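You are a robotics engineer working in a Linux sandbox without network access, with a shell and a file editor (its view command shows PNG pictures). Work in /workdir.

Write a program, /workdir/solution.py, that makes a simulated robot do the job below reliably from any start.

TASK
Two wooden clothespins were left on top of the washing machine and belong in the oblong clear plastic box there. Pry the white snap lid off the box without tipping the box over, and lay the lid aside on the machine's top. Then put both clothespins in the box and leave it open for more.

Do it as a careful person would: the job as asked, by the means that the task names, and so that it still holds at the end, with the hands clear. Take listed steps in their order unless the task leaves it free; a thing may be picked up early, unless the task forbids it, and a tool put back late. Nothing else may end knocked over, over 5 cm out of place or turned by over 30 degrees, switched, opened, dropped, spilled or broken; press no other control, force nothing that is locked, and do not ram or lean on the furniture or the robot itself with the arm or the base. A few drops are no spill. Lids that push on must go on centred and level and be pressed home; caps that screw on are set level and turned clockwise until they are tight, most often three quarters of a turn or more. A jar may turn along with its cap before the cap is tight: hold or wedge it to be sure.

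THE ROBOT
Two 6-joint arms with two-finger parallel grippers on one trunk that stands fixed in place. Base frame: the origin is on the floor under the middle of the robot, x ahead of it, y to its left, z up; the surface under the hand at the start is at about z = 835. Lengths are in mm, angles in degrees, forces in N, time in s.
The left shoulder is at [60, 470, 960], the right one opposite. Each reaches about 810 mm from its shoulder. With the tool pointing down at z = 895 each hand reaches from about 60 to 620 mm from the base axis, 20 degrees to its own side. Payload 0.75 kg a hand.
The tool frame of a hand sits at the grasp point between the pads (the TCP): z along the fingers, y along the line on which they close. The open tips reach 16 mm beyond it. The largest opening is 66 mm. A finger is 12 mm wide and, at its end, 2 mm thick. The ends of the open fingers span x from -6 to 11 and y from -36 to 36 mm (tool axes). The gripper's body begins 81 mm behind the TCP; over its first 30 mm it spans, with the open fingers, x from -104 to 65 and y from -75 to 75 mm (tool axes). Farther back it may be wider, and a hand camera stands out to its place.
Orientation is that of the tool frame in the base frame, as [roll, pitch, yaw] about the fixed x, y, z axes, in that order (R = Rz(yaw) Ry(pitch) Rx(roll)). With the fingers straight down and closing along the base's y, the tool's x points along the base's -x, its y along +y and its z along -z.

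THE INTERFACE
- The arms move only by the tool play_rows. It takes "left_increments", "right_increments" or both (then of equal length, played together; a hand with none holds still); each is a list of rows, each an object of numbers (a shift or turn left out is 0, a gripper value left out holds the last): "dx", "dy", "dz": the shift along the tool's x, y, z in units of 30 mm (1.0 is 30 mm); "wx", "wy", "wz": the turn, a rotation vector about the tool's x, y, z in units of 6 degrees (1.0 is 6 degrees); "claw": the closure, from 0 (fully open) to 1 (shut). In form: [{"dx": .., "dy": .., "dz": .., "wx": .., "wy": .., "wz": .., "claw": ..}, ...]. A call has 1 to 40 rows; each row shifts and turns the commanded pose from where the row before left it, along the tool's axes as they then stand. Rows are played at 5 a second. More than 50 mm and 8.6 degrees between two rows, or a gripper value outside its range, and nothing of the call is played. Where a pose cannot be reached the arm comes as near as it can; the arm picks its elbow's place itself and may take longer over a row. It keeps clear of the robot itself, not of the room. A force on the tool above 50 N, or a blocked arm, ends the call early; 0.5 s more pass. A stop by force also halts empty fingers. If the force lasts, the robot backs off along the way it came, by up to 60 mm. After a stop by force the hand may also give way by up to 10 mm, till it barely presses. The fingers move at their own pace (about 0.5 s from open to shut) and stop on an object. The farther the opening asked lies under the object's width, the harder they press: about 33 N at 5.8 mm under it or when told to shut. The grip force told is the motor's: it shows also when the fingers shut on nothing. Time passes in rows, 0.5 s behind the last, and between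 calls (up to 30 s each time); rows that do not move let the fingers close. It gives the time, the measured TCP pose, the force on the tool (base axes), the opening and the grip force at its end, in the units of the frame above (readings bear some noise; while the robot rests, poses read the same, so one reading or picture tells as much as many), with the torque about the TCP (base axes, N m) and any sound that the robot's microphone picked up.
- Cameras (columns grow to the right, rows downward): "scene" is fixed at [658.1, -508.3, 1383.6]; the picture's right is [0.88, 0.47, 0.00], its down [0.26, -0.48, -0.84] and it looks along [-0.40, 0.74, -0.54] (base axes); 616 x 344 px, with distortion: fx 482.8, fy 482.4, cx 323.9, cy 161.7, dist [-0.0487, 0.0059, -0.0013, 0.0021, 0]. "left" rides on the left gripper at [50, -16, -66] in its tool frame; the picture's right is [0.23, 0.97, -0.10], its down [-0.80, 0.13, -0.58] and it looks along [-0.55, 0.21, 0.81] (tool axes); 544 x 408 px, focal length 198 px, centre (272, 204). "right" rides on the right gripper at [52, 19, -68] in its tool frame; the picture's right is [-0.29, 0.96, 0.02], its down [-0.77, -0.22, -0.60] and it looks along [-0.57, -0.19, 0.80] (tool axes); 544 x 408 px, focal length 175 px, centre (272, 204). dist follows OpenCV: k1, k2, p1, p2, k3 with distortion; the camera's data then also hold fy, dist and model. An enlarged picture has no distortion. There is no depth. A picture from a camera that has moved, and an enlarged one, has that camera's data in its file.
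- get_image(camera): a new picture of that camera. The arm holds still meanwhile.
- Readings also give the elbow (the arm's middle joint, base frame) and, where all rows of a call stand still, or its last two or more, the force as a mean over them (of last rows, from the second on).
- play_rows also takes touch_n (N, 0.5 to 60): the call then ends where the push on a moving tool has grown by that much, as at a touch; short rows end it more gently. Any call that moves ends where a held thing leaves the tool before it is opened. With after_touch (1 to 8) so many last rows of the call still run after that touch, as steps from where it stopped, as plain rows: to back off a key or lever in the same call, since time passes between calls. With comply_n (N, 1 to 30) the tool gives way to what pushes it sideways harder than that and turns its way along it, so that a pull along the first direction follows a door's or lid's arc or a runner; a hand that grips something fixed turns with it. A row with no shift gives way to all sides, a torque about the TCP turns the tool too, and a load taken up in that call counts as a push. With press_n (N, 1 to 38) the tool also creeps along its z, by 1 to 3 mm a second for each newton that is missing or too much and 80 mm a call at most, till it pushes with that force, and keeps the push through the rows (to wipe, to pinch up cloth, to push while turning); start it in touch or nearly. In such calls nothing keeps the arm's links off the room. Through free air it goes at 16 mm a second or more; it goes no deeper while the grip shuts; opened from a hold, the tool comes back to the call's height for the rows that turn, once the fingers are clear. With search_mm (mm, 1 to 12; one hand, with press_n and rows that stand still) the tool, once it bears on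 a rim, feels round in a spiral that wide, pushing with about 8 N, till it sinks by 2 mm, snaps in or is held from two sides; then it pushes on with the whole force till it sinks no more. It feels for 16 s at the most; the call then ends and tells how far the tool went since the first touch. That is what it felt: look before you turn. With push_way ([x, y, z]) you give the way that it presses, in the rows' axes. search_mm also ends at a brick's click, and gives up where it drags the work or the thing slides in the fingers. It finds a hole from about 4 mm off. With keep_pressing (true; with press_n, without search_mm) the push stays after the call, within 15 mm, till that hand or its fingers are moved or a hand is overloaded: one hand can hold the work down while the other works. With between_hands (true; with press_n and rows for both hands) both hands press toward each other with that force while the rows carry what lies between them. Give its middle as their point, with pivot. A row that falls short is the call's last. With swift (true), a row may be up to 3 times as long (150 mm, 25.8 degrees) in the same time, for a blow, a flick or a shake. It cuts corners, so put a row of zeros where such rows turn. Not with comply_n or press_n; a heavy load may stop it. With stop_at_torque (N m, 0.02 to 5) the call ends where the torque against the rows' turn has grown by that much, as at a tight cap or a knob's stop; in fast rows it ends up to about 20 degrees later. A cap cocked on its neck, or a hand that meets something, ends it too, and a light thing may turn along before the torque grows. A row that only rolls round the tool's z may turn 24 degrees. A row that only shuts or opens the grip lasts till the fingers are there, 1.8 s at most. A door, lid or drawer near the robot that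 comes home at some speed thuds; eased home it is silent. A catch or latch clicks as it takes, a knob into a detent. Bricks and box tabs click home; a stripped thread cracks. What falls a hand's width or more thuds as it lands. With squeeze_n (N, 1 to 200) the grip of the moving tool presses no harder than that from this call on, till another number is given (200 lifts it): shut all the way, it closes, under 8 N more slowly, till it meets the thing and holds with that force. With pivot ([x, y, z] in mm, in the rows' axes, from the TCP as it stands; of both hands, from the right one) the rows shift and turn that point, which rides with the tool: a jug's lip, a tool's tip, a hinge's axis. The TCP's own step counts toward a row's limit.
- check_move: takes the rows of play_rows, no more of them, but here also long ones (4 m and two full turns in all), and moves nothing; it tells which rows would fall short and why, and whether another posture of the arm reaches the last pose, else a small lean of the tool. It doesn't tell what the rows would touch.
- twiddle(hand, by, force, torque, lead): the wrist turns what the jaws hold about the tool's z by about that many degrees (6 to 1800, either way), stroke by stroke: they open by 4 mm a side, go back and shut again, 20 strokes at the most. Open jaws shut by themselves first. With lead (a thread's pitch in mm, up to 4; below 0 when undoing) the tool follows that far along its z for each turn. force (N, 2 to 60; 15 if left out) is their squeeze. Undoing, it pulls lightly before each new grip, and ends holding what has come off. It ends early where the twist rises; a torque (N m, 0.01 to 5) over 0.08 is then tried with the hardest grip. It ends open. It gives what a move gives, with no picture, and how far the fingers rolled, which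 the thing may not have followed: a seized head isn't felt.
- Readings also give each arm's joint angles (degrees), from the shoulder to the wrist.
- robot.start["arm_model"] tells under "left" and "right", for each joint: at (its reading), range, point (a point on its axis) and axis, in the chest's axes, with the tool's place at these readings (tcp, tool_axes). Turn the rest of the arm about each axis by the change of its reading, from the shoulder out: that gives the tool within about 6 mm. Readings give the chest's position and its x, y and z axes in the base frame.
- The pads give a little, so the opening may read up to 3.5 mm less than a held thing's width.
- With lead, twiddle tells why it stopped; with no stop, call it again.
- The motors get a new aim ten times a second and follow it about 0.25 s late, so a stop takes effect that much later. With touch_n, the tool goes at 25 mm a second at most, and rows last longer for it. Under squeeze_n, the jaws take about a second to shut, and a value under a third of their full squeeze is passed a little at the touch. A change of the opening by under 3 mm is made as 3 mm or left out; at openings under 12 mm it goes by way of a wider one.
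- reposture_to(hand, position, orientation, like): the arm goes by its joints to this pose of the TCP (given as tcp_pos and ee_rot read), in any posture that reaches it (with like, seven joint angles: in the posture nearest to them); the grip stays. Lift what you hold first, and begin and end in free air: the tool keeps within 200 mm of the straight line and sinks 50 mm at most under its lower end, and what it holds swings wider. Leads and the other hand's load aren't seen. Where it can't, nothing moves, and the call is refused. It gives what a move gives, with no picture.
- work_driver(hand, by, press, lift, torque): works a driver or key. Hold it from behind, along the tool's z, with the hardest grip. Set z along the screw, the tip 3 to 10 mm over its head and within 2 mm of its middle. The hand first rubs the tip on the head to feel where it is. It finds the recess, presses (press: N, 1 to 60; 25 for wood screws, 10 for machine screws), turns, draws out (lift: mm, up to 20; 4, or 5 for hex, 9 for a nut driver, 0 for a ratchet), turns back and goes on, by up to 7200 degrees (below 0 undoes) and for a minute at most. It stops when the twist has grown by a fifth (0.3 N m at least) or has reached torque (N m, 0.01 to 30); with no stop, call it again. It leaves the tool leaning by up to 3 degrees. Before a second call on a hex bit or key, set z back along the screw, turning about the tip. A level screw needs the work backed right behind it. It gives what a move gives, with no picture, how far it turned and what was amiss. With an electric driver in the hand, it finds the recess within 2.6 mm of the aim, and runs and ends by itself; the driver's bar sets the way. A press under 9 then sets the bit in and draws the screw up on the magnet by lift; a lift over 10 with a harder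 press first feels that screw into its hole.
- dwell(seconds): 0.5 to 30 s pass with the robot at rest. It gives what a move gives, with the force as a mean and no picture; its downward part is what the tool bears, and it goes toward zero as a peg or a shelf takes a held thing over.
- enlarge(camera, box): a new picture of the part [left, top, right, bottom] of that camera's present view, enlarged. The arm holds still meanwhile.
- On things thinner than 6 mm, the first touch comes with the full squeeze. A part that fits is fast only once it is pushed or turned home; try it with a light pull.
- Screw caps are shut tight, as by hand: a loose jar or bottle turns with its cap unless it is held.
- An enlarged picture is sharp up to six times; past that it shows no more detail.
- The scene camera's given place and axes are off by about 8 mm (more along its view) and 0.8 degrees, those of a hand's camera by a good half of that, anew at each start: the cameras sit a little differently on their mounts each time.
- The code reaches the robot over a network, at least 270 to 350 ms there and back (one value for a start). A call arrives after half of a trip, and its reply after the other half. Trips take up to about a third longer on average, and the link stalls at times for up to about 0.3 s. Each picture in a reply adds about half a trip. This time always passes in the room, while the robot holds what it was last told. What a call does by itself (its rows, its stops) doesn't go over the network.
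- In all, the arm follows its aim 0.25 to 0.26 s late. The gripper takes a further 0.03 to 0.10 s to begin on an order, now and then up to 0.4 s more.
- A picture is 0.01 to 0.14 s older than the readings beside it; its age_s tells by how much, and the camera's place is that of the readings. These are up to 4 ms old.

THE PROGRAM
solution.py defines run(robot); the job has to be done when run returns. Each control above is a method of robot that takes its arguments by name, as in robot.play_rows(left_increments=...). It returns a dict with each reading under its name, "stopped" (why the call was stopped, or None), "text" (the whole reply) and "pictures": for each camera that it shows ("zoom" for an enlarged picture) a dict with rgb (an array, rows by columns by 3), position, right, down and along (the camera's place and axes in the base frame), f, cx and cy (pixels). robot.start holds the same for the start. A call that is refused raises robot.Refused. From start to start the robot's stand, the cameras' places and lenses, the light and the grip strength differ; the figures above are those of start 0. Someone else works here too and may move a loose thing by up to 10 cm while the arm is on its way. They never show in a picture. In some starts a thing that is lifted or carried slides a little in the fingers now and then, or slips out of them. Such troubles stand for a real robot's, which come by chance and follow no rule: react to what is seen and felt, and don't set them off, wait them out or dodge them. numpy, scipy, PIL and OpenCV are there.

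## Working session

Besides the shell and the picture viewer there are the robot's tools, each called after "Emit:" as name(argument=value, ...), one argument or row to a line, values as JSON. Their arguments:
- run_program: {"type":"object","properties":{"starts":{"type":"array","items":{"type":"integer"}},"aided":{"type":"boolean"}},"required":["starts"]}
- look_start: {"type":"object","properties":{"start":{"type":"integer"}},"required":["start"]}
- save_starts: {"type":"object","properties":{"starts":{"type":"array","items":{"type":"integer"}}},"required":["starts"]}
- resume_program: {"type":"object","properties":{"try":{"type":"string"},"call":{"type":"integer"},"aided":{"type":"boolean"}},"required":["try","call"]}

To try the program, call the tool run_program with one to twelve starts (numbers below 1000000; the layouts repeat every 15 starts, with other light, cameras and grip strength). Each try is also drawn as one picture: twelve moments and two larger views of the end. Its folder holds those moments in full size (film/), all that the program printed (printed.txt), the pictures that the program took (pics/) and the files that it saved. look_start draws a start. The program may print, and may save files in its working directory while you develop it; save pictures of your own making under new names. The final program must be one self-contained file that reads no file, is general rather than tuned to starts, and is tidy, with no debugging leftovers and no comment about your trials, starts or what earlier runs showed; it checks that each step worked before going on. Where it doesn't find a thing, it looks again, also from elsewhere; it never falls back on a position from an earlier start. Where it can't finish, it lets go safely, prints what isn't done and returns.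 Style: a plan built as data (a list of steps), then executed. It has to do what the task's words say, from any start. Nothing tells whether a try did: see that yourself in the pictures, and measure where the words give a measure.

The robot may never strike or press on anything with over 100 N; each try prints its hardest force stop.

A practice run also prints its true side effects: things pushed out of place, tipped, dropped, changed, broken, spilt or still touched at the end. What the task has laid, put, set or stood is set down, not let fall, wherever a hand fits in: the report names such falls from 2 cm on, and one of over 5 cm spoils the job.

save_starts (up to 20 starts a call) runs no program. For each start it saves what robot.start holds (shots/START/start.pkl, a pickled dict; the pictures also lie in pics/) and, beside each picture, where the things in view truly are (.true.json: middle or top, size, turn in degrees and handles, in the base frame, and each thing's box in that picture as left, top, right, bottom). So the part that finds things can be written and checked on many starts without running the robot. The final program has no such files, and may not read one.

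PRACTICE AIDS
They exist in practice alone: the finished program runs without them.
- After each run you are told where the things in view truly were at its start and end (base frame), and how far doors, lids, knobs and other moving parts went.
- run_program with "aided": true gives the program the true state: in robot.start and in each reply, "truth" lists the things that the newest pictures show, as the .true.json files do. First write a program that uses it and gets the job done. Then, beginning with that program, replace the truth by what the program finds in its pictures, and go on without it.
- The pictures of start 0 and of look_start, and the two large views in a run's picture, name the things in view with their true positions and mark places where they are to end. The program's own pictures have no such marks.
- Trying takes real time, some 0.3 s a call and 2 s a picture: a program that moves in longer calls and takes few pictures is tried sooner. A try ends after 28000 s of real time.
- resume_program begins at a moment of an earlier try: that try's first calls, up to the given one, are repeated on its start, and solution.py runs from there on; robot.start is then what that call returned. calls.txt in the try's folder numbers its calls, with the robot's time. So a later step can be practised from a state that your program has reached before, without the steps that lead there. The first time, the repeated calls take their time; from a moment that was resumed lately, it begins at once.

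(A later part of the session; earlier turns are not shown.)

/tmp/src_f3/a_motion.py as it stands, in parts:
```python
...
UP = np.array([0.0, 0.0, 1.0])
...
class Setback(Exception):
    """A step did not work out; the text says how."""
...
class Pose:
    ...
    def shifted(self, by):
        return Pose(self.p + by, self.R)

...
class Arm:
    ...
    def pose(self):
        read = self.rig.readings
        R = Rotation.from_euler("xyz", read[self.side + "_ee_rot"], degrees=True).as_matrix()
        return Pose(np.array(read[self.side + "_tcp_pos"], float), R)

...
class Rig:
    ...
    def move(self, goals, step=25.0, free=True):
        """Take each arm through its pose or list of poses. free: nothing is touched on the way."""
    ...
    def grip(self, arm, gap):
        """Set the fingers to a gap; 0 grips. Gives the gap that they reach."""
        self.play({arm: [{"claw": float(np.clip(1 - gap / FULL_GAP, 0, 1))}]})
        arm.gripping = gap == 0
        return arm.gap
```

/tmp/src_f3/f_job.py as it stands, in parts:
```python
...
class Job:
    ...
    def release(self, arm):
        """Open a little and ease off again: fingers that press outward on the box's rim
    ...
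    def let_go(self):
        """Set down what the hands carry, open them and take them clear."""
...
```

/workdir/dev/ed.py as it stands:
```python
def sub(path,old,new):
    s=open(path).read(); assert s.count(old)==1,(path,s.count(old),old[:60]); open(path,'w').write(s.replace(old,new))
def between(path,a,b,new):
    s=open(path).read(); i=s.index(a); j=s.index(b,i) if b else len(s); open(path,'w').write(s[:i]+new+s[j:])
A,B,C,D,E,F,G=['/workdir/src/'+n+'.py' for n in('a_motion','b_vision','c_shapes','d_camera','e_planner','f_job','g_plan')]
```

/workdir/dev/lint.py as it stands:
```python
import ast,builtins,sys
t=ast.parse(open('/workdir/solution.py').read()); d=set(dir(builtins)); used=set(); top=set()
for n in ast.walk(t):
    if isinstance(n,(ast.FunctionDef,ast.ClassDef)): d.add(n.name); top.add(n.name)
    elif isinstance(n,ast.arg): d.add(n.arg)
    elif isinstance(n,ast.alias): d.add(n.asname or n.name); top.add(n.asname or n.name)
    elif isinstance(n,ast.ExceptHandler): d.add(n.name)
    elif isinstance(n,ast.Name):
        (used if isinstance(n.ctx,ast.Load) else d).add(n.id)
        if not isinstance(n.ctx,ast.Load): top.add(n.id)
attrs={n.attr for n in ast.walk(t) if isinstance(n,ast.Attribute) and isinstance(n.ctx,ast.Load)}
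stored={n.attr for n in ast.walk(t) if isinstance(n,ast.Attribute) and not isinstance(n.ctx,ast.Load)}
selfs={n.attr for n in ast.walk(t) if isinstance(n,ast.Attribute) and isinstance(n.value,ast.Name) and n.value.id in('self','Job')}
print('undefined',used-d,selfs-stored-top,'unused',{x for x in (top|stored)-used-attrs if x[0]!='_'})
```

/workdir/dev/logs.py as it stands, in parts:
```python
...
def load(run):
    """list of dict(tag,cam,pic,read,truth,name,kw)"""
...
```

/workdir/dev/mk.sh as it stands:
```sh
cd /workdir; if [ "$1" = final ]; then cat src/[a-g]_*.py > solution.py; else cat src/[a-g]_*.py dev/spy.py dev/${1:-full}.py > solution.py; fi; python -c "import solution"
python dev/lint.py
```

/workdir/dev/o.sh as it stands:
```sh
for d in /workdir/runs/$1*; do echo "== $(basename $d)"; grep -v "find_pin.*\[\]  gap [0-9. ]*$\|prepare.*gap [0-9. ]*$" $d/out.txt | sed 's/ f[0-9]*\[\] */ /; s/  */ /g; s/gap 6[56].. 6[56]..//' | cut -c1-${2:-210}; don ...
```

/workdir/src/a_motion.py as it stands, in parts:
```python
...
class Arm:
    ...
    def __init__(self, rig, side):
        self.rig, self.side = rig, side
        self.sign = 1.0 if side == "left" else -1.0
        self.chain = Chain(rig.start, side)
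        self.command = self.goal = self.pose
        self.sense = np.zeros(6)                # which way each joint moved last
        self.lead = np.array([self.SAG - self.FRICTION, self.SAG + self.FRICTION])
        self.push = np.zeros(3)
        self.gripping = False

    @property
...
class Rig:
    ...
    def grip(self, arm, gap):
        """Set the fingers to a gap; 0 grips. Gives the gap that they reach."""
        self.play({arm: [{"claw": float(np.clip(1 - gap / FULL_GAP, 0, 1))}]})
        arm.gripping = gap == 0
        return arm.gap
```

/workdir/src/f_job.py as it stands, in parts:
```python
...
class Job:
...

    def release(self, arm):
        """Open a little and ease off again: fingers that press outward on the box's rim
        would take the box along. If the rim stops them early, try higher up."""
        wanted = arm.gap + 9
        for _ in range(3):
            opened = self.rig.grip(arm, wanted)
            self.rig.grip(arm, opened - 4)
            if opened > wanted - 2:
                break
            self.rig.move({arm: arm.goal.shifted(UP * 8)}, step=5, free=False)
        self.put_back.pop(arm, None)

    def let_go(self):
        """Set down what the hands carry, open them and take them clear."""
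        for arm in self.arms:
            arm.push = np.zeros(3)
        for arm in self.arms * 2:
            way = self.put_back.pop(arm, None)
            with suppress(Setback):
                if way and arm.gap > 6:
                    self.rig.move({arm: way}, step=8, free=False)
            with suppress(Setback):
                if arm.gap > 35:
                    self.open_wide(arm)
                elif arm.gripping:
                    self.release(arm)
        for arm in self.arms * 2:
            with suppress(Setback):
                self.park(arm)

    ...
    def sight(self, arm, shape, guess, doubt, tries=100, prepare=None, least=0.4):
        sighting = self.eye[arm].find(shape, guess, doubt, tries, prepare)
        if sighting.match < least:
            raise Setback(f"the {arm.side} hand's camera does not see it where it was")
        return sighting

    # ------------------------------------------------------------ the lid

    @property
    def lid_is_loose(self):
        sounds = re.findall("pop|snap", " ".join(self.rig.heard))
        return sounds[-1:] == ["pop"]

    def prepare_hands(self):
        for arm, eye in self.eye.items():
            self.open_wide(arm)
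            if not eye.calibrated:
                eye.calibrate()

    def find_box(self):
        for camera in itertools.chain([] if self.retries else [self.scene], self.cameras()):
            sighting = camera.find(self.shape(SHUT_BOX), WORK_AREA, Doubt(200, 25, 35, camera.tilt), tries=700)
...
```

```bash
cd /workdir && python - <<'E'
import pickle,glob
for f in sorted(glob.glob('runs/*/log.pkl')):
    if int(f.split('/')[1][:3])<28: continue
    L=pickle.load(open(f,'rb')); out=[]; side=None; prev=''
    for name,kw,tag,d in L:
        if name=='play_rows' and tag=='stow_pin':
            if prev!='stow_pin':
                side=min(('left','right'),key=lambda s:d[s+'_finger_gap']); out.append('|')
            if d[side+'_finger_gap']<60: out.append(f"{d[side+'_finger_gap']}/{d[side+'_grip_force']:.0f}")
        prev=tag
    print(f.split('/')[1][9:],' '.join(out))
E
```

```text
113 | 12.2/24 21.3/0 17.3/0 17.3/0 | 12.4/24 21.3/0 17.3/0 17.3/0
114 | 12.7/33 21.4/0 17.5/0 17.5/0 | 12.7/33 21.6/0 17.7/0 17.7/0
115 | 12.1/33 21.1/0 17.1/0 17.1/0 | 12.1/33 21.1/0 17.1/0 17.1/0
116 | 12.2/33 21.2/0 17.2/0 17.3/0 | 12.2/33 21.2/0 17.3/0 17.3/0
117 | 12.2/33 21.1/0 17.2/0 17.2/0 | 12.2/33 21.0/0 16.9/0 16.9/0
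118 | 12.3/24 21.3/0 17.3/0 17.3/0 | 12.6/24 21.3/0 17.4/0 17.3/0
119 | 12.3/33 21.3/0 17.2/0 17.2/0 | 12.3/33 21.1/0 17.2/0 17.2/0
120 | 12.7/33 21.9/0 17.8/0 17.8/0 | 12.7/33 21.9/0 17.8/0 17.8/0
122 | 12.4/24 21.4/0 17.5/0 17.5/0 | 12.4/24 21.4/0 17.5/0 17.5/0
123 | 12.3/31 21.3/0 17.3/0 17.3/0 | 12.7/31 21.6/0 17.6/0 17.6/0
113 | 12.4/24 21.3/0 17.3/0 17.3/0 | 12.4/24 21.3/0 17.3/0 17.3/0
117 | 12.2/33 21.1/0 16.9/0 17.2/0 | 12.2/33 21.1/0 17.2/0 17.2/0
119 | 12.3/33 21.1/0 17.2/0 17.2/0 | 12.2/32 21.1/0 16.9/0 17.1/0
124 | 12.2/22 21.3/0 17.1/0 17.1/0 | 12.2/21 21.3/0 17.1/0 17.1/0
125 | 12.0/33 21.0/0 16.8/0 16.8/0 | 12.0/32 21.0/0 16.8/0 16.8/0
127 | 12.6/33 21.8/0 17.7/0 17.7/0 | 12.6/33 22.1/1 18.4/1 18.0/0
108 | 12.5/33 21.5/0 17.5/0 17.5/0 | 12.5/33 21.5/0 17.5/0 17.5/0
119 | 12.3/33 21.1/0 17.2/0 17.2/0 | 12.3/33 21.1/0 17.1/0 17.2/0
124 | 12.2/21 21.3/0 17.1/0 17.1/0 | 12.2/21 21.3/0 17.1/0 17.1/0
125 | 12.0/33 21.0/0 17.0/0 17.0/0 | 12.0/33 21.0/0 16.8/0 16.8/0
0 | 12.9/32 21.8/0 17.9/0 17.9/0 | 12.9/33 21.8/0 17.9/0 17.9/0
16 | 12.1/26 21.1/0 17.1/0 17.1/0 | 12.4/26 21.4/0 17.4/0 17.4/0
19 
5 | 6.8/0 6.8/0 6.8/0 6.8/0 6.8/0 | 11.9/33 20.9/0 16.9/0 16.9/0
302 
304 | 12.2/22 21.1/0 17.2/0 17.2/0 | 12.2/22 21.1/0 17.2/0 17.2/0
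310 | 12.2/24 21.0/0 16.8/0 17.0/0 | 12.5/24 21.0/0 16.5/0 17.0/0
312 | 12.3/29 21.2/0 17.2/0 17.2/0 | 12.2/29 20.0/0 16.0/0 16.8/0
313 | 12.2/33 21.2/0 17.0/0 17.2/0 | 12.2/33 21.2/0 17.2/0 17.2/0
18 | 12.2/33 21.2/0 17.2/0 17.2/0 | 12.6/33 21.6/0 17.6/0 17.6/0
302 | 12.9/27 21.8/0 17.6/0 17.6/0 | 12.1/27 21.1/1 16.4/4 16.4/5
312 | 12.3/29 21.3/0 17.3/0 17.3/0 | 12.3/29 19.5/0 15.5/0 15.5/0
5003 | 12.2/33 21.1/0 17.0/0 17.0/0 | 12.2/32 21.1/0 17.3/1 17.0/0
5015 | 11.8/33 20.8/0 16.9/0 16.9/0 | 12.0/32 20.8/0 16.9/0 16.9/0
5076 | 11.7/33 20.7/0 16.8/0 16.8/0 | 11.7/33 20.7/0 16.8/0 16.8/0
5082 | 12.3/23 21.0/0 17.6/0 17.8/0 | 12.3/22 21.3/0 17.1/0 17.3/0
999999 | 12.8/28 21.4/0 17.5/0 17.6/0 | 12.8/28 21.8/0 17.6/0 17.6/0
5068 | 12.4/23 21.2/0 17.3/0 17.3/0 | 12.4/23 21.2/0 17.3/0 17.3/0
5082 | 12.3/23 21.3/0 17.3/0 17.3/0 | 12.4/23 21.2/0 17.1/0 17.2/0
5095 | 12.2/33 21.1/0 17.0/0 17.0/0 | 12.2/33 21.1/0 17.0/0 17.2/0
5111 | 12.2/28 21.1/0 17.3/0 17.3/0 | 12.5/28 21.4/0 17.3/0 17.3/0
5119 | 12.0/33 21.0/0 16.8/0 16.8/0 | 12.0/33 21.0/0 17.0/1 17.0/0
```

```bash
cd /workdir && python - <<'E'
import pickle,glob,numpy as np
free=[];held=[]
for f in sorted(glob.glob('runs/*/log.pkl')):
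    if int(f.split('/')[1][:3])<28: continue
    for name,kw,tag,d in pickle.load(open(f,'rb')):
        for s in('left','right'):
            if s+'_finger_gap' in d:
                if d[s+'_finger_gap']>62: free.append(d[s+'_grip_force'])
                elif tag in('carry_pin','lay_lid_aside','pry') and d[s+'_finger_gap']<55: held.append(d[s+'_grip_force'])
print(len(free),np.percentile(free,[0,50,99,99.9,100])); print(len(held),np.percentile(held,[0,1,5,50,100]))
E
sh dev/o.sh 040_start302 220 | tail -5; grep -n "gripping" src/*.py
cd dev && python - <<'E'
from ed import *
sub(A,'''        self.push = np.zeros(3)
        self.gripping = False
''','''        self.push = np.zeros(3)
''')
sub(A,'''    @property
    def force(self):''','''    @property
    def gripping(self):
        return self.rig.readings[self.side + "_grip_force"] > 1.5

    @property
    def force(self):''')
sub(A,'''        arm.gripping = gap == 0
''','')
between(F,'    def release(self, arm):','    def let_go(self):','''    def release(self, arm):
        """Open a little, rise off the thing and ease off again: fingers that press outward on the box's rim
        would take the box along. If they close on something then, it has stuck between them: open wider."""
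        for more in (9, 13, 17):
            opened = self.rig.grip(arm, arm.gap + more)
            borne = max(arm.pose.p[2] - arm.goal.p[2], 0.0)
            self.rig.move({arm: arm.goal.shifted(UP * (borne + 16))}, step=5, free=False)
            self.rig.grip(arm, opened - 4)
            if not arm.gripping:
                self.put_back.pop(arm, None)
                return
        raise Setback("it sticks between the fingers")

''')
E
cd .. && sh dev/mk.sh
```

```text
4097 [0.     0.1    0.2    0.3904 0.5   ]
692 [ 0.    0.    0.1  30.05 33.9 ]
#124-127 t240 pick_pin overh=42.0 gap 65.9 12.1 box[422,-135,887]y91t0 pin[421,-142,868]y88t0 pin[507,-99,981]y159t100 
#128-131 t250 carry_pin f31[0.54, 0.38] gap 65.9 12.1 
#132-137 t265 stow_pin  ['thud'] box[423,-135,887]y90t0 pin[422,-131,868]y85t0 pin[447,-133,868]y-86t90 
#138-138 t265 check_pin_in_box wood_=2.24  
#139-139 t271 park  
src/a_motion.py:184:        self.gripping = False
src/a_motion.py:297:        arm.gripping = gap == 0
src/f_job.py:97:                elif arm.gripping:
src/f_job.py:242:        if right.gripping:
undefined set() set() unused {'thing', 'time'}
```

```bash
cd /workdir && sed -i 's/"_grip_force"\] > 1.5/"_grip_force"] > 1.0/' src/a_motion.py && sh dev/mk.sh
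```

```text
undefined set() set() unused {'time', 'thing'}
```

Emit:
run_program(
  starts=[600,302,312,604,606,127],
  aided=true,
)

```text
start 600: the program ran to its end; ended at 209 s after 99 calls; force stops 0; side effects: none; picture: runs/048_start600/film.png
truly, at the start (base frame, mm): food box middle [416.0, -8.0, 877.0], turned 96.0 degrees; wooden clothespin middle [438.0, 168.0, 854.0], turned 96.0 degrees; wooden clothespin middle [534.0, 173.0, 854.0], turned -161.0 degrees; lid middle [416.0, -8.0, 906.0], turned 96.0 degrees; washing machine program dial middle [290.0, 4.0, 773.0], turned to -0.0 degrees (shut 0.0, open 315.0); washing machine power button middle [314.0, -149.0, 757.0], slid to -0.0 (shut 0.0, open 2.0); washing machine soap drawer middle [362.0, 193.0, 766.0], slid to 0.0 (shut 0.0, open 200.0); washing machine start button middle [325.0, -254.0, 757.0], slid to -0.0 (shut 0.0, open 2.0)
truly, at the end (base frame, mm): food box middle [416.0, -8.0, 877.0], turned 95.0 degrees; wooden clothespin middle [433.0, -14.0, 858.0], turned 92.0 degrees; food box top [416.0, -8.0, 851.0], turned 95.0 degrees; wooden clothespin middle [411.0, -20.0, 858.0], turned 95.0 degrees; washing machine start button middle [325.0, -254.0, 757.0], slid to -0.0 (shut 0.0, open 2.0); washing machine soap drawer middle [362.0, 193.0, 766.0], slid to 0.0 (shut 0.0, open 200.0); washing machine power button middle [314.0, -149.0, 757.0], slid to -0.0 (shut 0.0, open 2.0); washing machine program dial middle [290.0, 4.0, 773.0], turned to -0.0 degrees (shut 0.0, open 315.0); lid middle [549.0, -82.0, 865.0], turned 95.0 degrees
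truly, parts that move: washing machine program dial turns from 0 (shut) to 315 (open) degrees: -0 at the start, -0 to -0 on the way, -0 at the end; washing machine power button slides from 0 (shut) to 2 (open) mm: -0 at the start, -0 to -0 on the way, -0 at the end; washing machine soap drawer slides from 0 (shut) to 200 (open) mm: 0 at the start, 0 to 0 on the way, 0 at the end; washing machine start button slides from 0 (shut) to 2 (open) mm: -0 at the start, -0 to -0 on the way, -0 at the end
Done: the lid lies aside and both clothespins are in the open box.

start 302: the program ran to its end; ended at 232 s after 116 calls; force stops 0; side effects: none; picture: runs/048_start302/film.png
truly, at the start (base frame, mm): food box middle [434.0, -131.0, 887.0], turned 85.0 degrees; wooden clothespin middle [488.0, 38.0, 864.0], turned 85.0 degrees; wooden clothespin middle [573.0, 15.0, 864.0], turned -179.0 degrees; lid middle [434.0, -131.0, 915.0], turned 85.0 degrees; washing machine soap drawer middle [418.0, 77.0, 777.0], slid to 0.0 (shut 0.0, open 200.0); washing machine program dial middle [312.0, -96.0, 784.0], turned to -0.0 degrees (shut 0.0, open 315.0); washing machine power button middle [308.0, -251.0, 768.0], slid to -0.0 (shut 0.0, open 2.0); washing machine start button middle [300.0, -356.0, 768.0], slid to -0.0 (shut 0.0, open 2.0)
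truly, at the end (base frame, mm): food box middle [434.0, -129.0, 887.0], turned 85.0 degrees; wooden clothespin middle [435.0, -131.0, 868.0], turned 81.0 degrees; food box top [434.0, -129.0, 861.0], turned 85.0 degrees; wooden clothespin middle [434.0, -127.0, 881.0], turned -100.0 degrees; washing machine power button middle [308.0, -251.0, 768.0], slid to -0.0 (shut 0.0, open 2.0); washing machine start button middle [300.0, -356.0, 768.0], slid to -0.0 (shut 0.0, open 2.0); washing machine program dial middle [312.0, -96.0, 784.0], turned to -0.0 degrees (shut 0.0, open 315.0); lid middle [555.0, -217.0, 875.0], turned 86.0 degrees; washing machine soap drawer middle [418.0, 77.0, 777.0], slid to 0.0 (shut 0.0, open 200.0); tumble dryer program dial middle [343.0, 534.0, 784.0], turned to -0.0 degrees (shut 0.0, open 315.0)
truly, parts that move: washing machine soap drawer slides from 0 (shut) to 200 (open) mm: 0 at the start, 0 to 0 on the way, 0 at the end; washing machine program dial turns from 0 (shut) to 315 (open) degrees: -0 at the start, -0 to -0 on the way, -0 at the end; washing machine power button slides from 0 (shut) to 2 (open) mm: -0 at the start, -0 to -0 on the way, -0 at the end; washing machine start button slides from 0 (shut) to 2 (open) mm: -0 at the start, -0 to -0 on the way, -0 at the end; tumble dryer start button slides from 0 (shut) to 2 (open) mm: -0 at the start, -0 to -0 on the way, -0 at the end; tumble dryer program dial turns from 0 (shut) to 315 (open) degrees: -0 at the start, -0 to -0 on the way, -0 at the end
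Done: the lid lies aside and both clothespins are in the open box.

start 312: the program ran to its end; ended at 248 s after 123 calls; force stops 0; side effects: none; picture: runs/048_start312/film.png
truly, at the start (base frame, mm): food box middle [480.0, -64.0, 880.0], turned 93.0 degrees; wooden clothespin middle [510.0, 111.0, 858.0], turned 93.0 degrees; wooden clothespin middle [605.0, 119.0, 858.0], turned -166.0 degrees; lid middle [480.0, -64.0, 908.0], turned 93.0 degrees; washing machine program dial middle [355.0, -46.0, 778.0], turned to -0.0 degrees (shut 0.0, open 315.0); washing machine soap drawer middle [436.0, 140.0, 771.0], slid to 0.0 (shut 0.0, open 200.0); tumble dryer start button middle [321.0, 323.0, 762.0], slid to -0.0 (shut 0.0, open 2.0); washing machine start button middle [378.0, -305.0, 762.0], slid to -0.0 (shut 0.0, open 2.0)
truly, at the end (base frame, mm): food box middle [488.0, -61.0, 880.0], turned 93.0 degrees; wooden clothespin middle [514.0, -62.0, 862.0], turned 92.0 degrees; food box top [488.0, -61.0, 855.0], turned 93.0 degrees; wooden clothespin middle [499.0, -49.0, 864.0], turned 93.0 degrees; washing machine power button middle [372.0, -200.0, 762.0], slid to -0.0 (shut 0.0, open 2.0); washing machine start button middle [378.0, -305.0, 762.0], slid to -0.0 (shut 0.0, open 2.0); washing machine program dial middle [355.0, -46.0, 778.0], turned to -0.0 degrees (shut 0.0, open 315.0); washing machine soap drawer middle [436.0, 140.0, 771.0], slid to 0.0 (shut 0.0, open 200.0); lid middle [608.0, -136.0, 869.0], turned 92.0 degrees
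truly, parts that move: washing machine program dial turns from 0 (shut) to 315 (open) degrees: -0 at the start, -0 to -0 on the way, -0 at the end; washing machine soap drawer slides from 0 (shut) to 200 (open) mm: 0 at the start, 0 to 0 on the way, 0 at the end; tumble dryer start button slides from 0 (shut) to 2 (open) mm: -0 at the start, -0 to -0 on the way, -0 at the end; washing machine start button slides from 0 (shut) to 2 (open) mm: -0 at the start, -0 to -0 on the way, -0 at the end; washing machine power button slides from 0 (shut) to 2 (open) mm: -0 at the start, -0 to -0 on the way, -0 at the end
Done: the lid lies aside and both clothespins are in the open box.

start 604: the program ran to its end; ended at 222 s after 103 calls; force stops 0; side effects: none; picture: runs/048_start604/film.png
truly, at the start (base frame, mm): food box middle [402.0, -52.0, 873.0], turned 85.0 degrees; wooden clothespin middle [458.0, 116.0, 851.0], turned 85.0 degrees; wooden clothespin middle [538.0, 118.0, 851.0], turned 178.0 degrees; lid middle [402.0, -52.0, 900.0], turned 85.0 degrees; washing machine power button middle [274.0, -170.0, 755.0], slid to -0.0 (shut 0.0, open 2.0); washing machine program dial middle [281.0, -15.0, 771.0], turned to -0.0 degrees (shut 0.0, open 315.0); washing machine start button middle [264.0, -275.0, 755.0], slid to -0.0 (shut 0.0, open 2.0); washing machine soap drawer middle [389.0, 156.0, 764.0], slid to 0.0 (shut 0.0, open 200.0)
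truly, at the end (base frame, mm): food box middle [402.0, -53.0, 873.0], turned 84.0 degrees; wooden clothespin middle [407.0, -61.0, 867.0], turned 89.0 degrees; food box top [402.0, -53.0, 848.0], turned 84.0 degrees; wooden clothespin middle [401.0, -61.0, 855.0], turned 87.0 degrees; washing machine start button middle [264.0, -275.0, 755.0], slid to -0.0 (shut 0.0, open 2.0); lid middle [480.0, -245.0, 862.0], turned 85.0 degrees; washing machine power button middle [274.0, -170.0, 755.0], slid to -0.0 (shut 0.0, open 2.0); washing machine soap drawer middle [389.0, 156.0, 764.0], slid to 0.0 (shut 0.0, open 200.0); washing machine program dial middle [281.0, -15.0, 771.0], turned to -0.0 degrees (shut 0.0, open 315.0)
truly, parts that move: washing machine power button slides from 0 (shut) to 2 (open) mm: -0 at the start, -0 to -0 on the way, -0 at the end; washing machine program dial turns from 0 (shut) to 315 (open) degrees: -0 at the start, -0 to -0 on the way, -0 at the end; washing machine start button slides from 0 (shut) to 2 (open) mm: -0 at the start, -0 to -0 on the way, -0 at the end; washing machine soap drawer slides from 0 (shut) to 200 (open) mm: 0 at the start, 0 to 0 on the way, 0 at the end; tumble dryer start button slides from 0 (shut) to 2 (open) mm: -0 at the start, -0 to -0 on the way, -0 at the end; hot tap turns from 0 (shut) to 85 (open) degrees: 0 at the start, 0 to 0 on the way, 0 at the end
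Done: the lid lies aside and both clothespins are in the open box.

start 606: the program ran to its end; ended at 327 s after 104 calls; force stops 0; side effects: none; picture: runs/048_start606/film.png
truly, at the start (base frame, mm): food box middle [438.0, -86.0, 871.0], turned 92.0 degrees; wooden clothespin middle [472.0, 88.0, 849.0], turned 92.0 degrees; wooden clothespin middle [564.0, 85.0, 849.0], turned 178.0 degrees; lid middle [438.0, -86.0, 898.0], turned 92.0 degrees; washing machine program dial middle [313.0, -65.0, 769.0], turned to -0.0 degrees (shut 0.0, open 315.0); washing machine power button middle [327.0, -220.0, 753.0], slid to -0.0 (shut 0.0, open 2.0); washing machine soap drawer middle [398.0, 118.0, 762.0], slid to 0.0 (shut 0.0, open 200.0)
truly, at the end (base frame, mm): food box middle [437.0, -85.0, 871.0], turned 91.0 degrees; wooden clothespin middle [472.0, 88.0, 849.0], turned 92.0 degrees; food box top [437.0, -85.0, 846.0], turned 91.0 degrees; wooden clothespin middle [564.0, 85.0, 849.0], turned 178.0 degrees; washing machine power button middle [327.0, -220.0, 753.0], slid to -0.0 (shut 0.0, open 2.0); washing machine start button middle [330.0, -325.0, 753.0], slid to -0.0 (shut 0.0, open 2.0); washing machine program dial middle [313.0, -65.0, 769.0], turned to -0.0 degrees (shut 0.0, open 315.0); washing machine soap drawer middle [398.0, 118.0, 762.0], slid to 0.0 (shut 0.0, open 200.0); lid middle [563.0, -113.0, 859.0], turned 92.0 degrees; tumble dryer program dial middle [272.0, 564.0, 769.0], turned to -0.0 degrees (shut 0.0, open 315.0)
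truly, parts that move: washing machine program dial turns from 0 (shut) to 315 (open) degrees: -0 at the start, -0 to -0 on the way, -0 at the end; washing machine power button slides from 0 (shut) to 2 (open) mm: -0 at the start, -0 to -0 on the way, -0 at the end; washing machine soap drawer slides from 0 (shut) to 200 (open) mm: 0 at the start, 0 to 0 on the way, 0 at the end; tumble dryer start button slides from 0 (shut) to 2 (open) mm: -0 at the start, -0 to -0 on the way, -0 at the end; washing machine start button slides from 0 (shut) to 2 (open) mm: -0 at the start, -0 to -0 on the way, -0 at the end; tumble dryer program dial turns from 0 (shut) to 315 (open) degrees: -0 at the start, -0 to -0 on the way, -0 at the end
Could not see the lid lie beside the open box: the lid does not lie flat on the machine.
Could not have the lid in hand: the fingers do not hold the tab.
Could not have the lid in hand: the fingers do not hold the tab.
Could not have the lid in hand: the right hand's camera does not see it where it was.
Could not have the lid in hand: the fingers do not hold the tab.
Could not have the lid in hand: the fingers do not hold the tab.
Not done: lid laid aside; first clothespin in the box; second clothespin in the box.

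start 127: the program ran to its end; ended at 231 s after 111 calls; force stops 0; side effects: none; picture: runs/048_start127/film.png
truly, at the start (base frame, mm): food box middle [421.0, -63.0, 880.0], turned 90.0 degrees; wooden clothespin middle [463.0, 109.0, 857.0], turned 90.0 degrees; wooden clothespin middle [562.0, 110.0, 857.0], turned 168.0 degrees; lid middle [421.0, -63.0, 909.0], turned 90.0 degrees; washing machine program dial middle [297.0, -37.0, 777.0], turned to -0.0 degrees (shut 0.0, open 315.0); washing machine soap drawer middle [390.0, 143.0, 770.0], slid to 0.0 (shut 0.0, open 200.0); washing machine power button middle [304.0, -192.0, 761.0], slid to -0.0 (shut 0.0, open 2.0); washing machine start button middle [303.0, -297.0, 761.0], slid to -0.0 (shut 0.0, open 2.0)
truly, at the end (base frame, mm): food box middle [419.0, -71.0, 880.0], turned 89.0 degrees; wooden clothespin middle [427.0, -70.0, 861.0], turned 82.0 degrees; food box top [419.0, -71.0, 854.0], turned 89.0 degrees; wooden clothespin middle [431.0, -66.0, 874.0], turned 98.0 degrees; washing machine start button middle [303.0, -297.0, 761.0], slid to -0.0 (shut 0.0, open 2.0); washing machine power button middle [304.0, -192.0, 761.0], slid to -0.0 (shut 0.0, open 2.0); washing machine soap drawer middle [390.0, 143.0, 770.0], slid to 0.0 (shut 0.0, open 200.0); washing machine program dial middle [297.0, -37.0, 777.0], turned to -0.0 degrees (shut 0.0, open 315.0); lid middle [552.0, -145.0, 868.0], turned 90.0 degrees
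truly, parts that move: washing machine program dial turns from 0 (shut) to 315 (open) degrees: -0 at the start, -0 to -0 on the way, -0 at the end; washing machine soap drawer slides from 0 (shut) to 200 (open) mm: 0 at the start, 0 to 0 on the way, 0 at the end; washing machine power button slides from 0 (shut) to 2 (open) mm: -0 at the start, -0 to -0 on the way, -0 at the end; washing machine start button slides from 0 (shut) to 2 (open) mm: -0 at the start, -0 to -0 on the way, -0 at the end
Could not set the fingers down around the clothespin: the hand's camera does not see it where it was.
Done: the lid lies aside and both clothespins are in the open box.
```

```bash
cd /workdir; sh dev/o.sh 048_start606 230; cat dev/fits.py; python - <<'E'
import pickle,glob
for f in sorted(glob.glob('runs/048*/log.pkl')):
    L=pickle.load(open(f,'rb')); out=[]; side=None; prev=''
    for name,kw,tag,d in L:
        if name=='play_rows' and tag=='stow_pin':
            if prev!='stow_pin':
                side=min(('left','right'),key=lambda s:d[s+'_finger_gap']); out.append('|'); z0=d[side+'_tcp_pos'][2]
            out.append(f"{d[side+'_finger_gap']}/{d[side+'_grip_force']:.0f}@{d[side+'_tcp_pos'][2]-z0:.0f}{d.get('heard') or ''}")
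        prev=tag
    print(f.split('/')[1][9:],' '.join(out))
import numpy as np
np.set_printoptions(precision=2,suppress=True,linewidth=200)
n=0
for name,kw,tag,d in pickle.load(open('runs/048_start606/log.pkl','rb')):
    for f in kw.get('fits',[]):
        print(n,tag,kw['camera'],np.round(f['guess'][0]),np.round(f['pose'][0]),f['pose'][1][:,2],round(f['match'],2),f['doubt']); n+=1
    if n>22: break
E
```

```text
== 048_start606
#3-3 t0 find_box f2[0.81]  
#4-4 t0 choose_spot [ -80. -122. 0.]  
#5-10 t22 close_in f3[0.82, 0.82, 0.82, 0.78]  
#11-12 t29 hold_box [0.973, 0.977, 0.977] gap 66.1 45.4 box[439,-86,871]y92t0 lid[439,-86,898]y92t0 
#13-19 t43 pry f7[0.8] gap 66.1 45.4 ['pop'] box[439,-87,871]y92t0 lid[439,-87,905]y92t5 
#20-19 t43 retake_lid gap 66.1 45.4 
#20-21 t47 lift_lid f8[0.65, 0.7] box_s=1.0 slope=11.0 gap 66.1 45.4 box[437,-85,871]y91t0 lid[438,-98,943]y92t9 
#22-25 t59 lay_lid_aside  box[437,-85,871]y91t0 lid[564,-159,859]y92t0 
#26-29 t69 check_lid_aside f10[0.87, 0.55]  box[437,-85,871]y91t0 lid[564,-159,859]y92t0 !! the lid does not lie flat on the machine
#30-38 t100 retake_lid f12[0.86, 0.38, 0.88, 0.8, 0.8] gap 66.1 0.0 box[437,-85,871]y91t0 lid[565,-157,859]y92t0 !! the fingers do not hold the tab
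#44-59 t166 retake_lid f17[0.75, 0.52, 0.64, 0.88, 0.8, 0.89, 0.8, 0.76] gap 66.1 0.0 box[437,-85,871]y91t0 lid[564,-143,859]y92t0 !! the fingers do not hold the tab
#65-71 t208 retake_lid f25[0.79, 0.56, 0.68, 0.37]  box[437,-85,871]y91t0 lid[563,-138,859]y92t0 !! the right hand's camera does not see it where it was
#74-83 t254 retake_lid f29[0.9, 0.71, 0.87, 0.8, 0.71] gap 66.1 0.0 box[437,-85,871]y91t0 lid[564,-136,859]y93t0 !! the fingers do not hold the tab
#89-99 t306 retake_lid f34[0.94, 0.66, 0.91, 0.8, 0.77] gap 66.1 0.0 box[437,-85,871]y91t0 lid[563,-118,859]y92t0 !! the fingers do not hold the tab
from v0 import *
import glob
def fits(pattern,tags=None):
    """yield dict(run,n,tag,view,fit,x)"""
    for run in sorted(r for p in pattern.split() for r in glob.glob('/workdir/runs/'+p)):
        if not os.path.exists(run+'/log.pkl'): continue
        n=0
        for x in load(run):
            for f in x['kw'].get('fits',[]):
                n+=1
                if tags and x['tag'] not in tags: continue
                v=View(x['pic']); v.camera=Pose(*f['camera']); v.hidden=cv2.imdecode(f['hidden'],0)
                yield dict(run=run.split('/')[-1],n=n-1,tag=x['tag'],view=v,pose=Pose(*f['pose']),guess=Pose(*f['guess']),doubt=Doubt(*f['doubt']),match=f['match'],tries=f['tries'],shape=[Part(*p) for p in f['shape']],x=x,cam=x['cam'])
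127 | 12.6/33@0 21.8/0@-6 21.8/0@-0 17.7/0@0 17.7/0@105 66.0/0@105 | 12.6/33@0 21.8/0@-11 21.8/0@-4 17.7/0@-1 17.7/0@93 66.0/0@99
302 | 13.7/27@0 22.6/0@-3 22.6/0@7 18.7/0@8 18.7/0@104 65.9/0@105 | 12.9/27@0 21.8/0@-14 21.8/0@-4 17.6/0@-1 17.6/0@88 65.5/0@89
312 | 12.3/29@0 21.2/0@-3 21.3/0@8 17.3/0@9 17.3/0@104 66.0/0@105 | 12.3/29@0 21.1/0@-2 21.3/0@10 17.3/0@13 17.3/0@96 66.0/0@94
600 | 12.9/26@0 21.9/0@-2 21.9/0@15 18.0/0@17 18.0/0@104 66.0/0@104 | 12.9/26@0 21.9/0@-4 21.9/0@17 18.0/0@19 18.0/0@88 66.0/0@92
604 | 12.2/23@0 21.1/0@-6 21.1/0@8 17.0/0@13 17.0/0@109 65.9/0@112 | 12.2/23@0 21.1/0@-9 21.1/0@6 17.0/0@6 17.0/0@102 65.9/0@102
606 
0 prepare_hands left [ 279.   81. 1109.] [ 284.   87. 1098.] [-0.01  0.01 -1.  ] 0.97 (12, 12, 0.7, 0.7)
1 prepare_hands right [ 314. -165. 1084.] [ 312. -166. 1090.] [-0.01 -0.01 -1.  ] 0.95 (12, 12, 0.7, 0.7)
2 find_box scene [450. -30. 845.] [ 424. -105.  829.] [-0. -0.  1.] 0.81 (200, 25, 35, 0.8)
3 close_in left [ 424. -105.  829.] [449. -90. 838.] [-0.    0.01  1.  ] 0.82 (55, 45, 8, 6)
4 close_in right [ 424. -105.  829.] [440. -79. 837.] [-0.04  0.    1.  ] 0.82 (55, 45, 8, 6)
5 close_in left [449. -90. 838.] [448. -88. 840.] [-0.    0.01  1.  ] 0.82 (15, 15, 1.5, 1)
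6 close_in right [440. -79. 837.] [437. -80. 839.] [-0.04 -0.    1.  ] 0.78 (15, 15, 1.5, 1)
7 pry left [447. -84. 842.] [447. -82. 840.] [0.   0.01 1.  ] 0.8 (15, 10, 5, 3)
8 lift_lid left [447. -82. 852.] [447. -91. 835.] [0.02 0.02 1.  ] 0.65 (15, 22, 5, 6)
9 lift_lid left [ 453. -169.  916.] [ 453. -170.  913.] [ 0.02 -0.18  0.98] 0.7 (8, 6, 5, 14)
10 check_lid_aside scene [ 563. -160.  801.] [ 568. -157.  803.] [ 0.   -0.02  1.  ] 0.87 (35, 20, 15, 0.8)
11 check_lid_aside scene [442. -85. 841.] [ 432. -103.  818.] [ 0. -0.  1.] 0.55 (35, 20, 10, 0.8)
12 retake_lid scene [ 494. -142.  798.] [ 569. -155.  805.] [ 0.   -0.02  1.  ] 0.86 (100, 35, 30, 10)
13 retake_lid scene [ 458. -143.  810.] [ 539. -151.  812.] [0.53 0.   0.85] 0.38 (100, 35, 30, 10)
14 retake_lid scene [ 569. -155.  805.] [ 569. -156.  804.] [-0.   -0.02  1.  ] 0.88 (15, 20, 5, 15)
15 retake_lid right [ 569. -156.  804.] [ 567. -159.  801.] [-0.04  0.01  1.  ] 0.8 (30, 25, 8, 10)
16 retake_lid right [ 567. -159.  801.] [ 563. -161.  798.] [-0.04  0.05  1.  ] 0.8 (15, 15, 2, 2)
17 retake_lid left [ 494. -142.  798.] [ 449. -119.  800.] [0.05 0.16 0.99] 0.75 (100, 35, 30, 10)
18 retake_lid left [ 458. -143.  810.] [ 410. -117.  788.] [0.67 0.04 0.74] 0.52 (100, 35, 30, 10)
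19 retake_lid left [ 449. -119.  800.] [ 447. -112.  808.] [0.03 0.15 0.99] 0.64 (15, 20, 5, 15)
20 retake_lid right [ 494. -142.  798.] [ 568. -139.  804.] [0.02 0.02 1.  ] 0.88 (100, 35, 30, 10)
21 retake_lid right [ 458. -143.  810.] [ 500. -163.  811.] [0.74 0.06 0.67] 0.8 (100, 35, 30, 10)
22 retake_lid right [ 568. -139.  804.] [ 570. -140.  803.] [-0.    0.01  1.  ] 0.89 (15, 20, 5, 15)
```

```bash
cd /workdir && sed -n 1,215p src/b_vision.py; cat src/c_shapes.py | head -70
```

```text
# ---------------------------------------------------------------- pictures

class View:
    """An undistorted picture and the camera that took it."""
    DIRECTIONS = 16

    def __init__(self, picture):
        self.rgb = np.asarray(picture["rgb"], np.float32)
        self.size = np.array(self.rgb.shape[1::-1])
        self.camera = Pose(np.array(picture["position"], float),
                           np.column_stack([picture[axis] for axis in ("right", "down", "along")]))
        self.focal = picture["f"]
        self.centre = np.array([picture["cx"], picture["cy"]]) - 0.5
        self.hidden = np.ones(self.rgb.shape[:2], np.uint8)
        self.hidden[3:-3, 3:-3] = 0

    def pixels(self, points):
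        local = self.camera.local(points)
        return local[..., :2] / np.maximum(local[..., 2:], 1.0) * self.focal + self.centre

    def rays(self, pixels):
        flat = (np.asarray(pixels, float) - self.centre) / self.focal
        return unit(np.concatenate([flat, np.ones_like(flat[..., :1])], -1)) @ self.camera.R.T

    def read(self, image, pixels):
        place = np.clip(np.round(pixels), 0, self.size - 1).astype(int)
        return image[place[..., 1], place[..., 0]]

    def sample(self, image, points, unseen=0.0):
        """The values of an image at a grid of points."""
        image = np.where(self.hidden, unseen, image).astype(np.float32)
        return cv2.remap(image, self.pixels(points).astype(np.float32), None, cv2.INTER_LINEAR, borderValue=unseen)

    def hide(self, points):
        """Note that a convex thing with these corners blocks the view."""
        hull = cv2.convexHull(np.round(self.pixels(points)).astype(np.int32))
        cv2.polylines(cv2.fillConvexPoly(self.hidden, hull, 1), [hull], True, 1, 7)

    def hide_wood(self):
        self.hidden |= cv2.dilate((self.wood > 0.5).astype(np.uint8), np.ones((9, 9), np.uint8))

    def scale_at(self, point):
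        """Pixels per mm."""
        return self.focal / max(self.camera.local(point)[2], 1.0)

    @cached_property
    def colours(self):
        """The picture, in units of the white of the machine's top."""
        rgb = cv2.GaussianBlur(self.rgb, (0, 0), 1.0)
        palest = rgb.min(2) >= np.percentile(rgb.min(2), 70)
        return rgb / (np.median(rgb[palest], axis=0) + 1)

    @cached_property
    def wood(self):
        """0 to 1: whether a pixel has the colour of wood. Shadows get browner as they get darker."""
        red, green, blue = self.colours.transpose(2, 0, 1)
        warmth, redness = (red - blue) / (red + blue + 0.1), (red - green) / (red + green + 0.1)
        shade = np.clip(0.8 - red, 0, 0.5)
        brown = np.minimum((warmth - 0.08 - 0.18 * shade) / 0.1, (redness - 0.09 * shade) / 0.04)
        return np.clip(brown, 0, 1) * (green - blue > 0.2 * (red - blue))

    @cached_property
    def pale(self):
        """0 to 1: whether a pixel has the colour of the machine's top, lit or shaded."""
        least, most = self.colours.min(2), self.colours.max(2)
        return ((least > 0.12) & (least > 0.45 * most)) * (1 - self.wood)

    @cached_property
    def slopes(self):
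        """The slope of the brightness along columns and rows, in units of the picture's grain."""
        light = np.log(cv2.GaussianBlur(self.rgb.mean(2), (0, 0), 1.0) + 25)
        slopes = np.stack(np.gradient(light)[::-1], -1)
        grain = np.median(np.linalg.norm(slopes, axis=-1)[light > np.median(light)])
        return slopes / (2 * grain + 0.002)

    @cached_property
    def edge_maps(self):
        """For each direction, 0 to 1: whether the picture gets brighter that way within 2 pixels."""
        steep = np.linalg.norm(self.slopes, axis=-1)
        clear = steep ** 2 / (steep ** 2 + 1.5)
        maps = []
        for yaw in np.arange(self.DIRECTIONS) * 360 / self.DIRECTIONS:
            facing = np.maximum(self.slopes @ heading(yaw)[:2].astype(np.float32), 0) / (steep + 1e-6)
            maps.append(cv2.dilate(clear * facing ** 16, np.ones((5, 5), np.uint8))[::2, ::2])
        maps = np.array(maps)
        return np.maximum(maps - cv2.blur(maps.mean(0), (5, 5)), 0)


# ---------------------------------------------------------------- fitting shapes to edges

@dataclass(frozen=True)
class Part:
    """A convex part of a shape, given by points on it. A shape lists its parts front to back."""
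    points: np.ndarray
    weight: float = 1.0
    dark: bool = False                  # darker than what surrounds it
    opaque: bool = True
    facing: np.ndarray = None           # a face that is seen only from this side


@dataclass(frozen=True)
class Doubt:
    """How far a pose may be from a guess."""
    level: float
    height: float
    yaw: float
    tilt: float

    @property
    def sizes(self):
        return np.array([self.level, self.level, self.height, self.tilt, self.tilt, self.yaw])


@dataclass(frozen=True)
class Outline:
    points: np.ndarray                  # in the base frame
    pixels: np.ndarray
    normals: np.ndarray                 # outward, in the picture
    weights: np.ndarray
    dark: np.ndarray
    seen: float                         # the share of it that the picture shows


def outline(view, shape, pose, spacing=5.0):
    """Points along the edges that a shape at that pose shows in the view."""
    eye, covers, columns = pose.local(view.camera.p), [], []
    for part in shape:
        if part.facing is not None and unit(eye - part.points.mean(0)) @ part.facing < 0.15:
            continue
        points = pose.at(part.points)
        hull = cv2.convexHull(view.pixels(points).astype(np.float32), returnPoints=False)[:, 0]
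        points = points[np.r_[hull, hull[0]]]
        corners = view.pixels(points)
        sides = np.diff(corners, axis=0)
        outward = unit(sides[:, ::-1] * (1, -1))
        way = np.r_[0, np.cumsum(np.minimum(np.linalg.norm(sides, axis=1), 600))]
        marks = np.arange(spacing / 2, way[-1], spacing)
        samples = np.column_stack([np.interp(marks, way, axis) for axis in points.T])
        pixels = view.pixels(samples)
        keep = np.ones(len(marks), bool)
        for normals, offsets in covers:
            keep &= (pixels @ normals.T - offsets).max(1) > 2
        if part.opaque:
            covers.append((outward, (outward * corners[:-1]).sum(1)))
        columns.append((samples[keep], pixels[keep], outward[np.searchsorted(way, marks) - 1][keep],
                        np.full(keep.sum(), part.weight), np.full(keep.sum(), part.dark)))
    columns = [np.concatenate(column) for column in zip(*columns)]
    seen = view.read(view.hidden, columns[1]) == 0
    return Outline(*(column[seen] for column in columns), seen.sum() / max(len(seen), 1))


def edges_near(view, line, reach):
    """For each point of an outline: how far out the nearest edge lies, and how clear it is."""
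    steps = np.arange(-reach - 0.5, reach + 0.6, 0.5)
    along = line.normals[:, ::-1] * (1, -1)
    places = line.pixels[:, None] + line.normals[:, None] * steps[:, None]
    slopes = sum(cv2.remap(view.slopes, (places + along[:, None] * aside).astype(np.float32), None,
                           cv2.INTER_LINEAR) for aside in (-2, 0, 2)) / 3
    rise = np.einsum("nkc,nc->nk", slopes, line.normals)
    rise = np.where(line.dark[:, None], np.maximum(rise, 0), np.abs(rise))
    square = (rise / (np.linalg.norm(slopes, axis=-1) + 1e-6))[:, 1:-1] ** 8
    before, peak, after = rise[:, :-2], rise[:, 1:-1], rise[:, 2:]
    clear = peak ** 2 / (peak ** 2 + 1) * square * (peak >= before) * (peak > after)
    offsets = steps[1:-1] + 0.25 * (after - before) / np.maximum(2 * peak - before - after, 1e-6)
    best = np.arange(len(clear)), np.argmax(clear * (1 - 0.5 * (steps[1:-1] / reach) ** 2), axis=1)
    return np.clip(offsets[best], -reach, reach), clear[best]


def nudged(pose, change):
    return Pose(pose.p + change[:3], turn(change[3:]) @ pose.R)


def refine(view, shape, pose, guess, doubt, reaches=(8, 6, 5, 4, 3, 3, 2, 2)):
    """Draw the outline onto the edges near it. Gives the pose and the share of it that has edges."""
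    for reach in reaches:
        line = outline(view, shape, pose)
        if len(line.points) < 10:
            return pose, 0.0
        offsets, clear = edges_near(view, line, reach)
        local = view.camera.local(line.points)
        slant = np.einsum("nc,nc->n", line.normals, local[:, :2] / local[:, 2:])
        shifts = np.c_[line.normals, -slant] * view.focal / local[:, 2:] @ view.camera.R.T
        jacobian = np.c_[shifts, np.radians(np.cross(line.points - pose.p, shifts))]
        strayed = np.r_[pose.p - guess.p, turn_vector(pose.R @ guess.R.T)]
        hold, change = 6 / doubt.sizes ** 2, np.zeros(6)
        for _ in range(3):
            trust = line.weights * clear / (1 + ((offsets - jacobian @ change) / (0.4 * reach)) ** 2) ** 2
            change = np.linalg.solve(jacobian.T * trust @ jacobian + np.diag(hold),
                                     jacobian.T * trust @ offsets - hold * strayed)
        pose = nudged(pose, change)
    match = clear * np.exp(-((offsets - jacobian @ change) / 1.5) ** 2)
    return pose, float(np.average(match, weights=line.weights))


def slide(view, shape, pose, distance):
    """Slide the outline over the picture by up to that many mm. Gives the best match and its shift."""
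    line = outline(view, shape, pose, spacing=8.0)
    if len(line.points) < 10:
        return 0.0, np.zeros(2)
    maps, count = view.edge_maps, View.DIRECTIONS
    reach = int(min(distance * view.scale_at(pose.p) / 2, 60)) + 1
    ways = np.round(np.arctan2(line.normals[:, 1], line.normals[:, 0]) / (2 * np.pi) * count).astype(int)
    total = np.zeros((2 * reach + 1, 2 * reach + 1), np.float32)
    for (x, y), way, weight, dark in zip(np.round(line.pixels / 2).astype(int) - reach, ways,
                                         line.weights, line.dark):
        window = maps[:, max(y, 0):y + len(total), max(x, 0):x + len(total)]
        match = window[way] if dark else np.maximum(window[way], window[way - count // 2])
        total[max(-y, 0):, max(-x, 0):][:match.shape[0], :match.shape[1]] += weight * match
    _, best, _, place = cv2.minMaxLoc(cv2.blur(total, (3, 3)))
    return best / line.weights.sum() * np.sqrt(line.seen), (np.array(place) - reach) * 2.0


def slid(view, shape, pose, doubt):


# ---------------------------------------------------------------- the things

def ring(length, width, radius, height):
    """A level rectangle with round corners."""
    angles = np.radians(np.add.outer([0, 90, 180, 270], np.linspace(0, 90, 6)))
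    corners = np.array([[1, 1], [-1, 1], [-1, -1], [1, -1]]) * (length / 2 - radius, width / 2 - radius)
    flat = corners[:, None] + radius * np.stack([np.cos(angles), np.sin(angles)], -1)
    return np.c_[flat.reshape(-1, 2), np.full(24, height)]


def moved(shape, by):
    return [replace(part, points=part.points + by) for part in shape]


def scaled(shape, scale):
    return [replace(part, points=part.points * scale) for part in shape]


# The box's frame: x along it, toward the robot's left, and z up from the middle of its foot.
TAB_FACE, TAB_FOOT, TAB_TOP, TAB_WIDTH = 81.3, 40.0, 60.4, 47.2
FLOOR, RIM = 4.0, 58.0
TABS = [Part(np.array([[end * TAB_FACE, side * TAB_WIDTH / 2, z] for side in (1, -1) for z in (TAB_FOOT, TAB_TOP)]),
             weight=2.0, dark=True, facing=np.array([end, 0.0, 0.0])) for end in (1, -1)]
LID = TABS + [Part(np.vstack([ring(162.5, 93, 28.3, 49), ring(162.5, 93, 28.3, 63.2), ring(148.5, 79, 21.3, 65)]))]
FLANGE = np.vstack([ring(155, 86, 24.6, 52.6), ring(155, 86, 24.6, RIM)])
BODY = np.vstack([ring(134.5, 63.5, 18, 0), ring(141, 70, 21.3, 4.6), ring(146.3, 78, 21.6, 53)])
SHUT_BOX = LID + [Part(BODY, weight=0.7)]
OPEN_BOX = [Part(FLANGE, opaque=False), Part(BODY, weight=0.7, opaque=False)]
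BOX_FROM_ABOVE = OPEN_BOX + [Part(ring(129.4, 60.4, 17, 6), weight=0.6)]
BOX_FOOT = [Part(FLANGE, weight=0.1, dark=True), Part(BODY, dark=True)]

# A pin's frame: x along it and z up, from its middle.
PIN_LENGTH, PIN_RADIUS = 100.0, 6.5

FINGER = np.array([[-1.4, -0.2, 16], [8.2, -0.2, 16], [8.2, 1.3, 16], [-31.8, 8, -70], [21.5, 30.5, -50]])


def fingers(gap):
    """The fingers as their own camera sees them, in the tool frame."""
    return [Part((FINGER + (0, gap / 2, 0)) * (1, side, 1), dark=True) for side in (1, -1)]


def spot_pins(view, middle, reach, cell=2.0):
    """Wooden bars of a pin's size on the level of middle and within reach of it: (pose, match), best first."""
    steps = np.arange(-reach - 70, reach + 70, cell)
    places = middle + grid(steps, steps)
    wood, clutter = view.sample(view.wood, places), view.sample(1 - view.pale, places, unseen=0.4)
    near = np.stack(np.meshgrid(*[np.arange(-70, 70.1, cell)] * 2), -1)
    yaws, matches = np.arange(0, 180, 5), []
    for yaw in yaws:
        along, across = np.abs(near @ heading(yaw)[:2]), near @ heading(yaw + 90)[:2]
        bar = (along < PIN_LENGTH / 2) * np.clip(PIN_RADIUS + 1 - np.abs(across), 0, 3)
        flank = (along < 68) & (across > 0) & (across < 26) & ((along > 60) | (across > 14))
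        beside = [cv2.filter2D(clutter, -1, side / flank.sum()) for side in (flank, flank[::-1, ::-1])]
        matches.append(cv2.filter2D(wood, -1, bar / bar.sum()) - 1.5 * np.maximum(*beside))
    best = np.max(matches, axis=0) * (np.abs(places - middle).max(-1) <= reach)
    found = []
    while best.max() > 0.3:
        place = np.unravel_index(best.argmax(), best.shape)
        pose = level_pose(places[place], yaws[np.argmax([match[place] for match in matches])])
        found.append((pose, float(best[place])))
        best[(np.abs(pose.local(places)) < (85, 22, 1)).all(-1)] = 0
    return found


def gleam(view, pin):
    """How bright a bar's lit side is against its surroundings; that tells wood from a brown shadow."""
    red = view.sample(view.colours[..., 0], pin.at(grid(np.arange(-45, 46), np.arange(-25, 26))))
```

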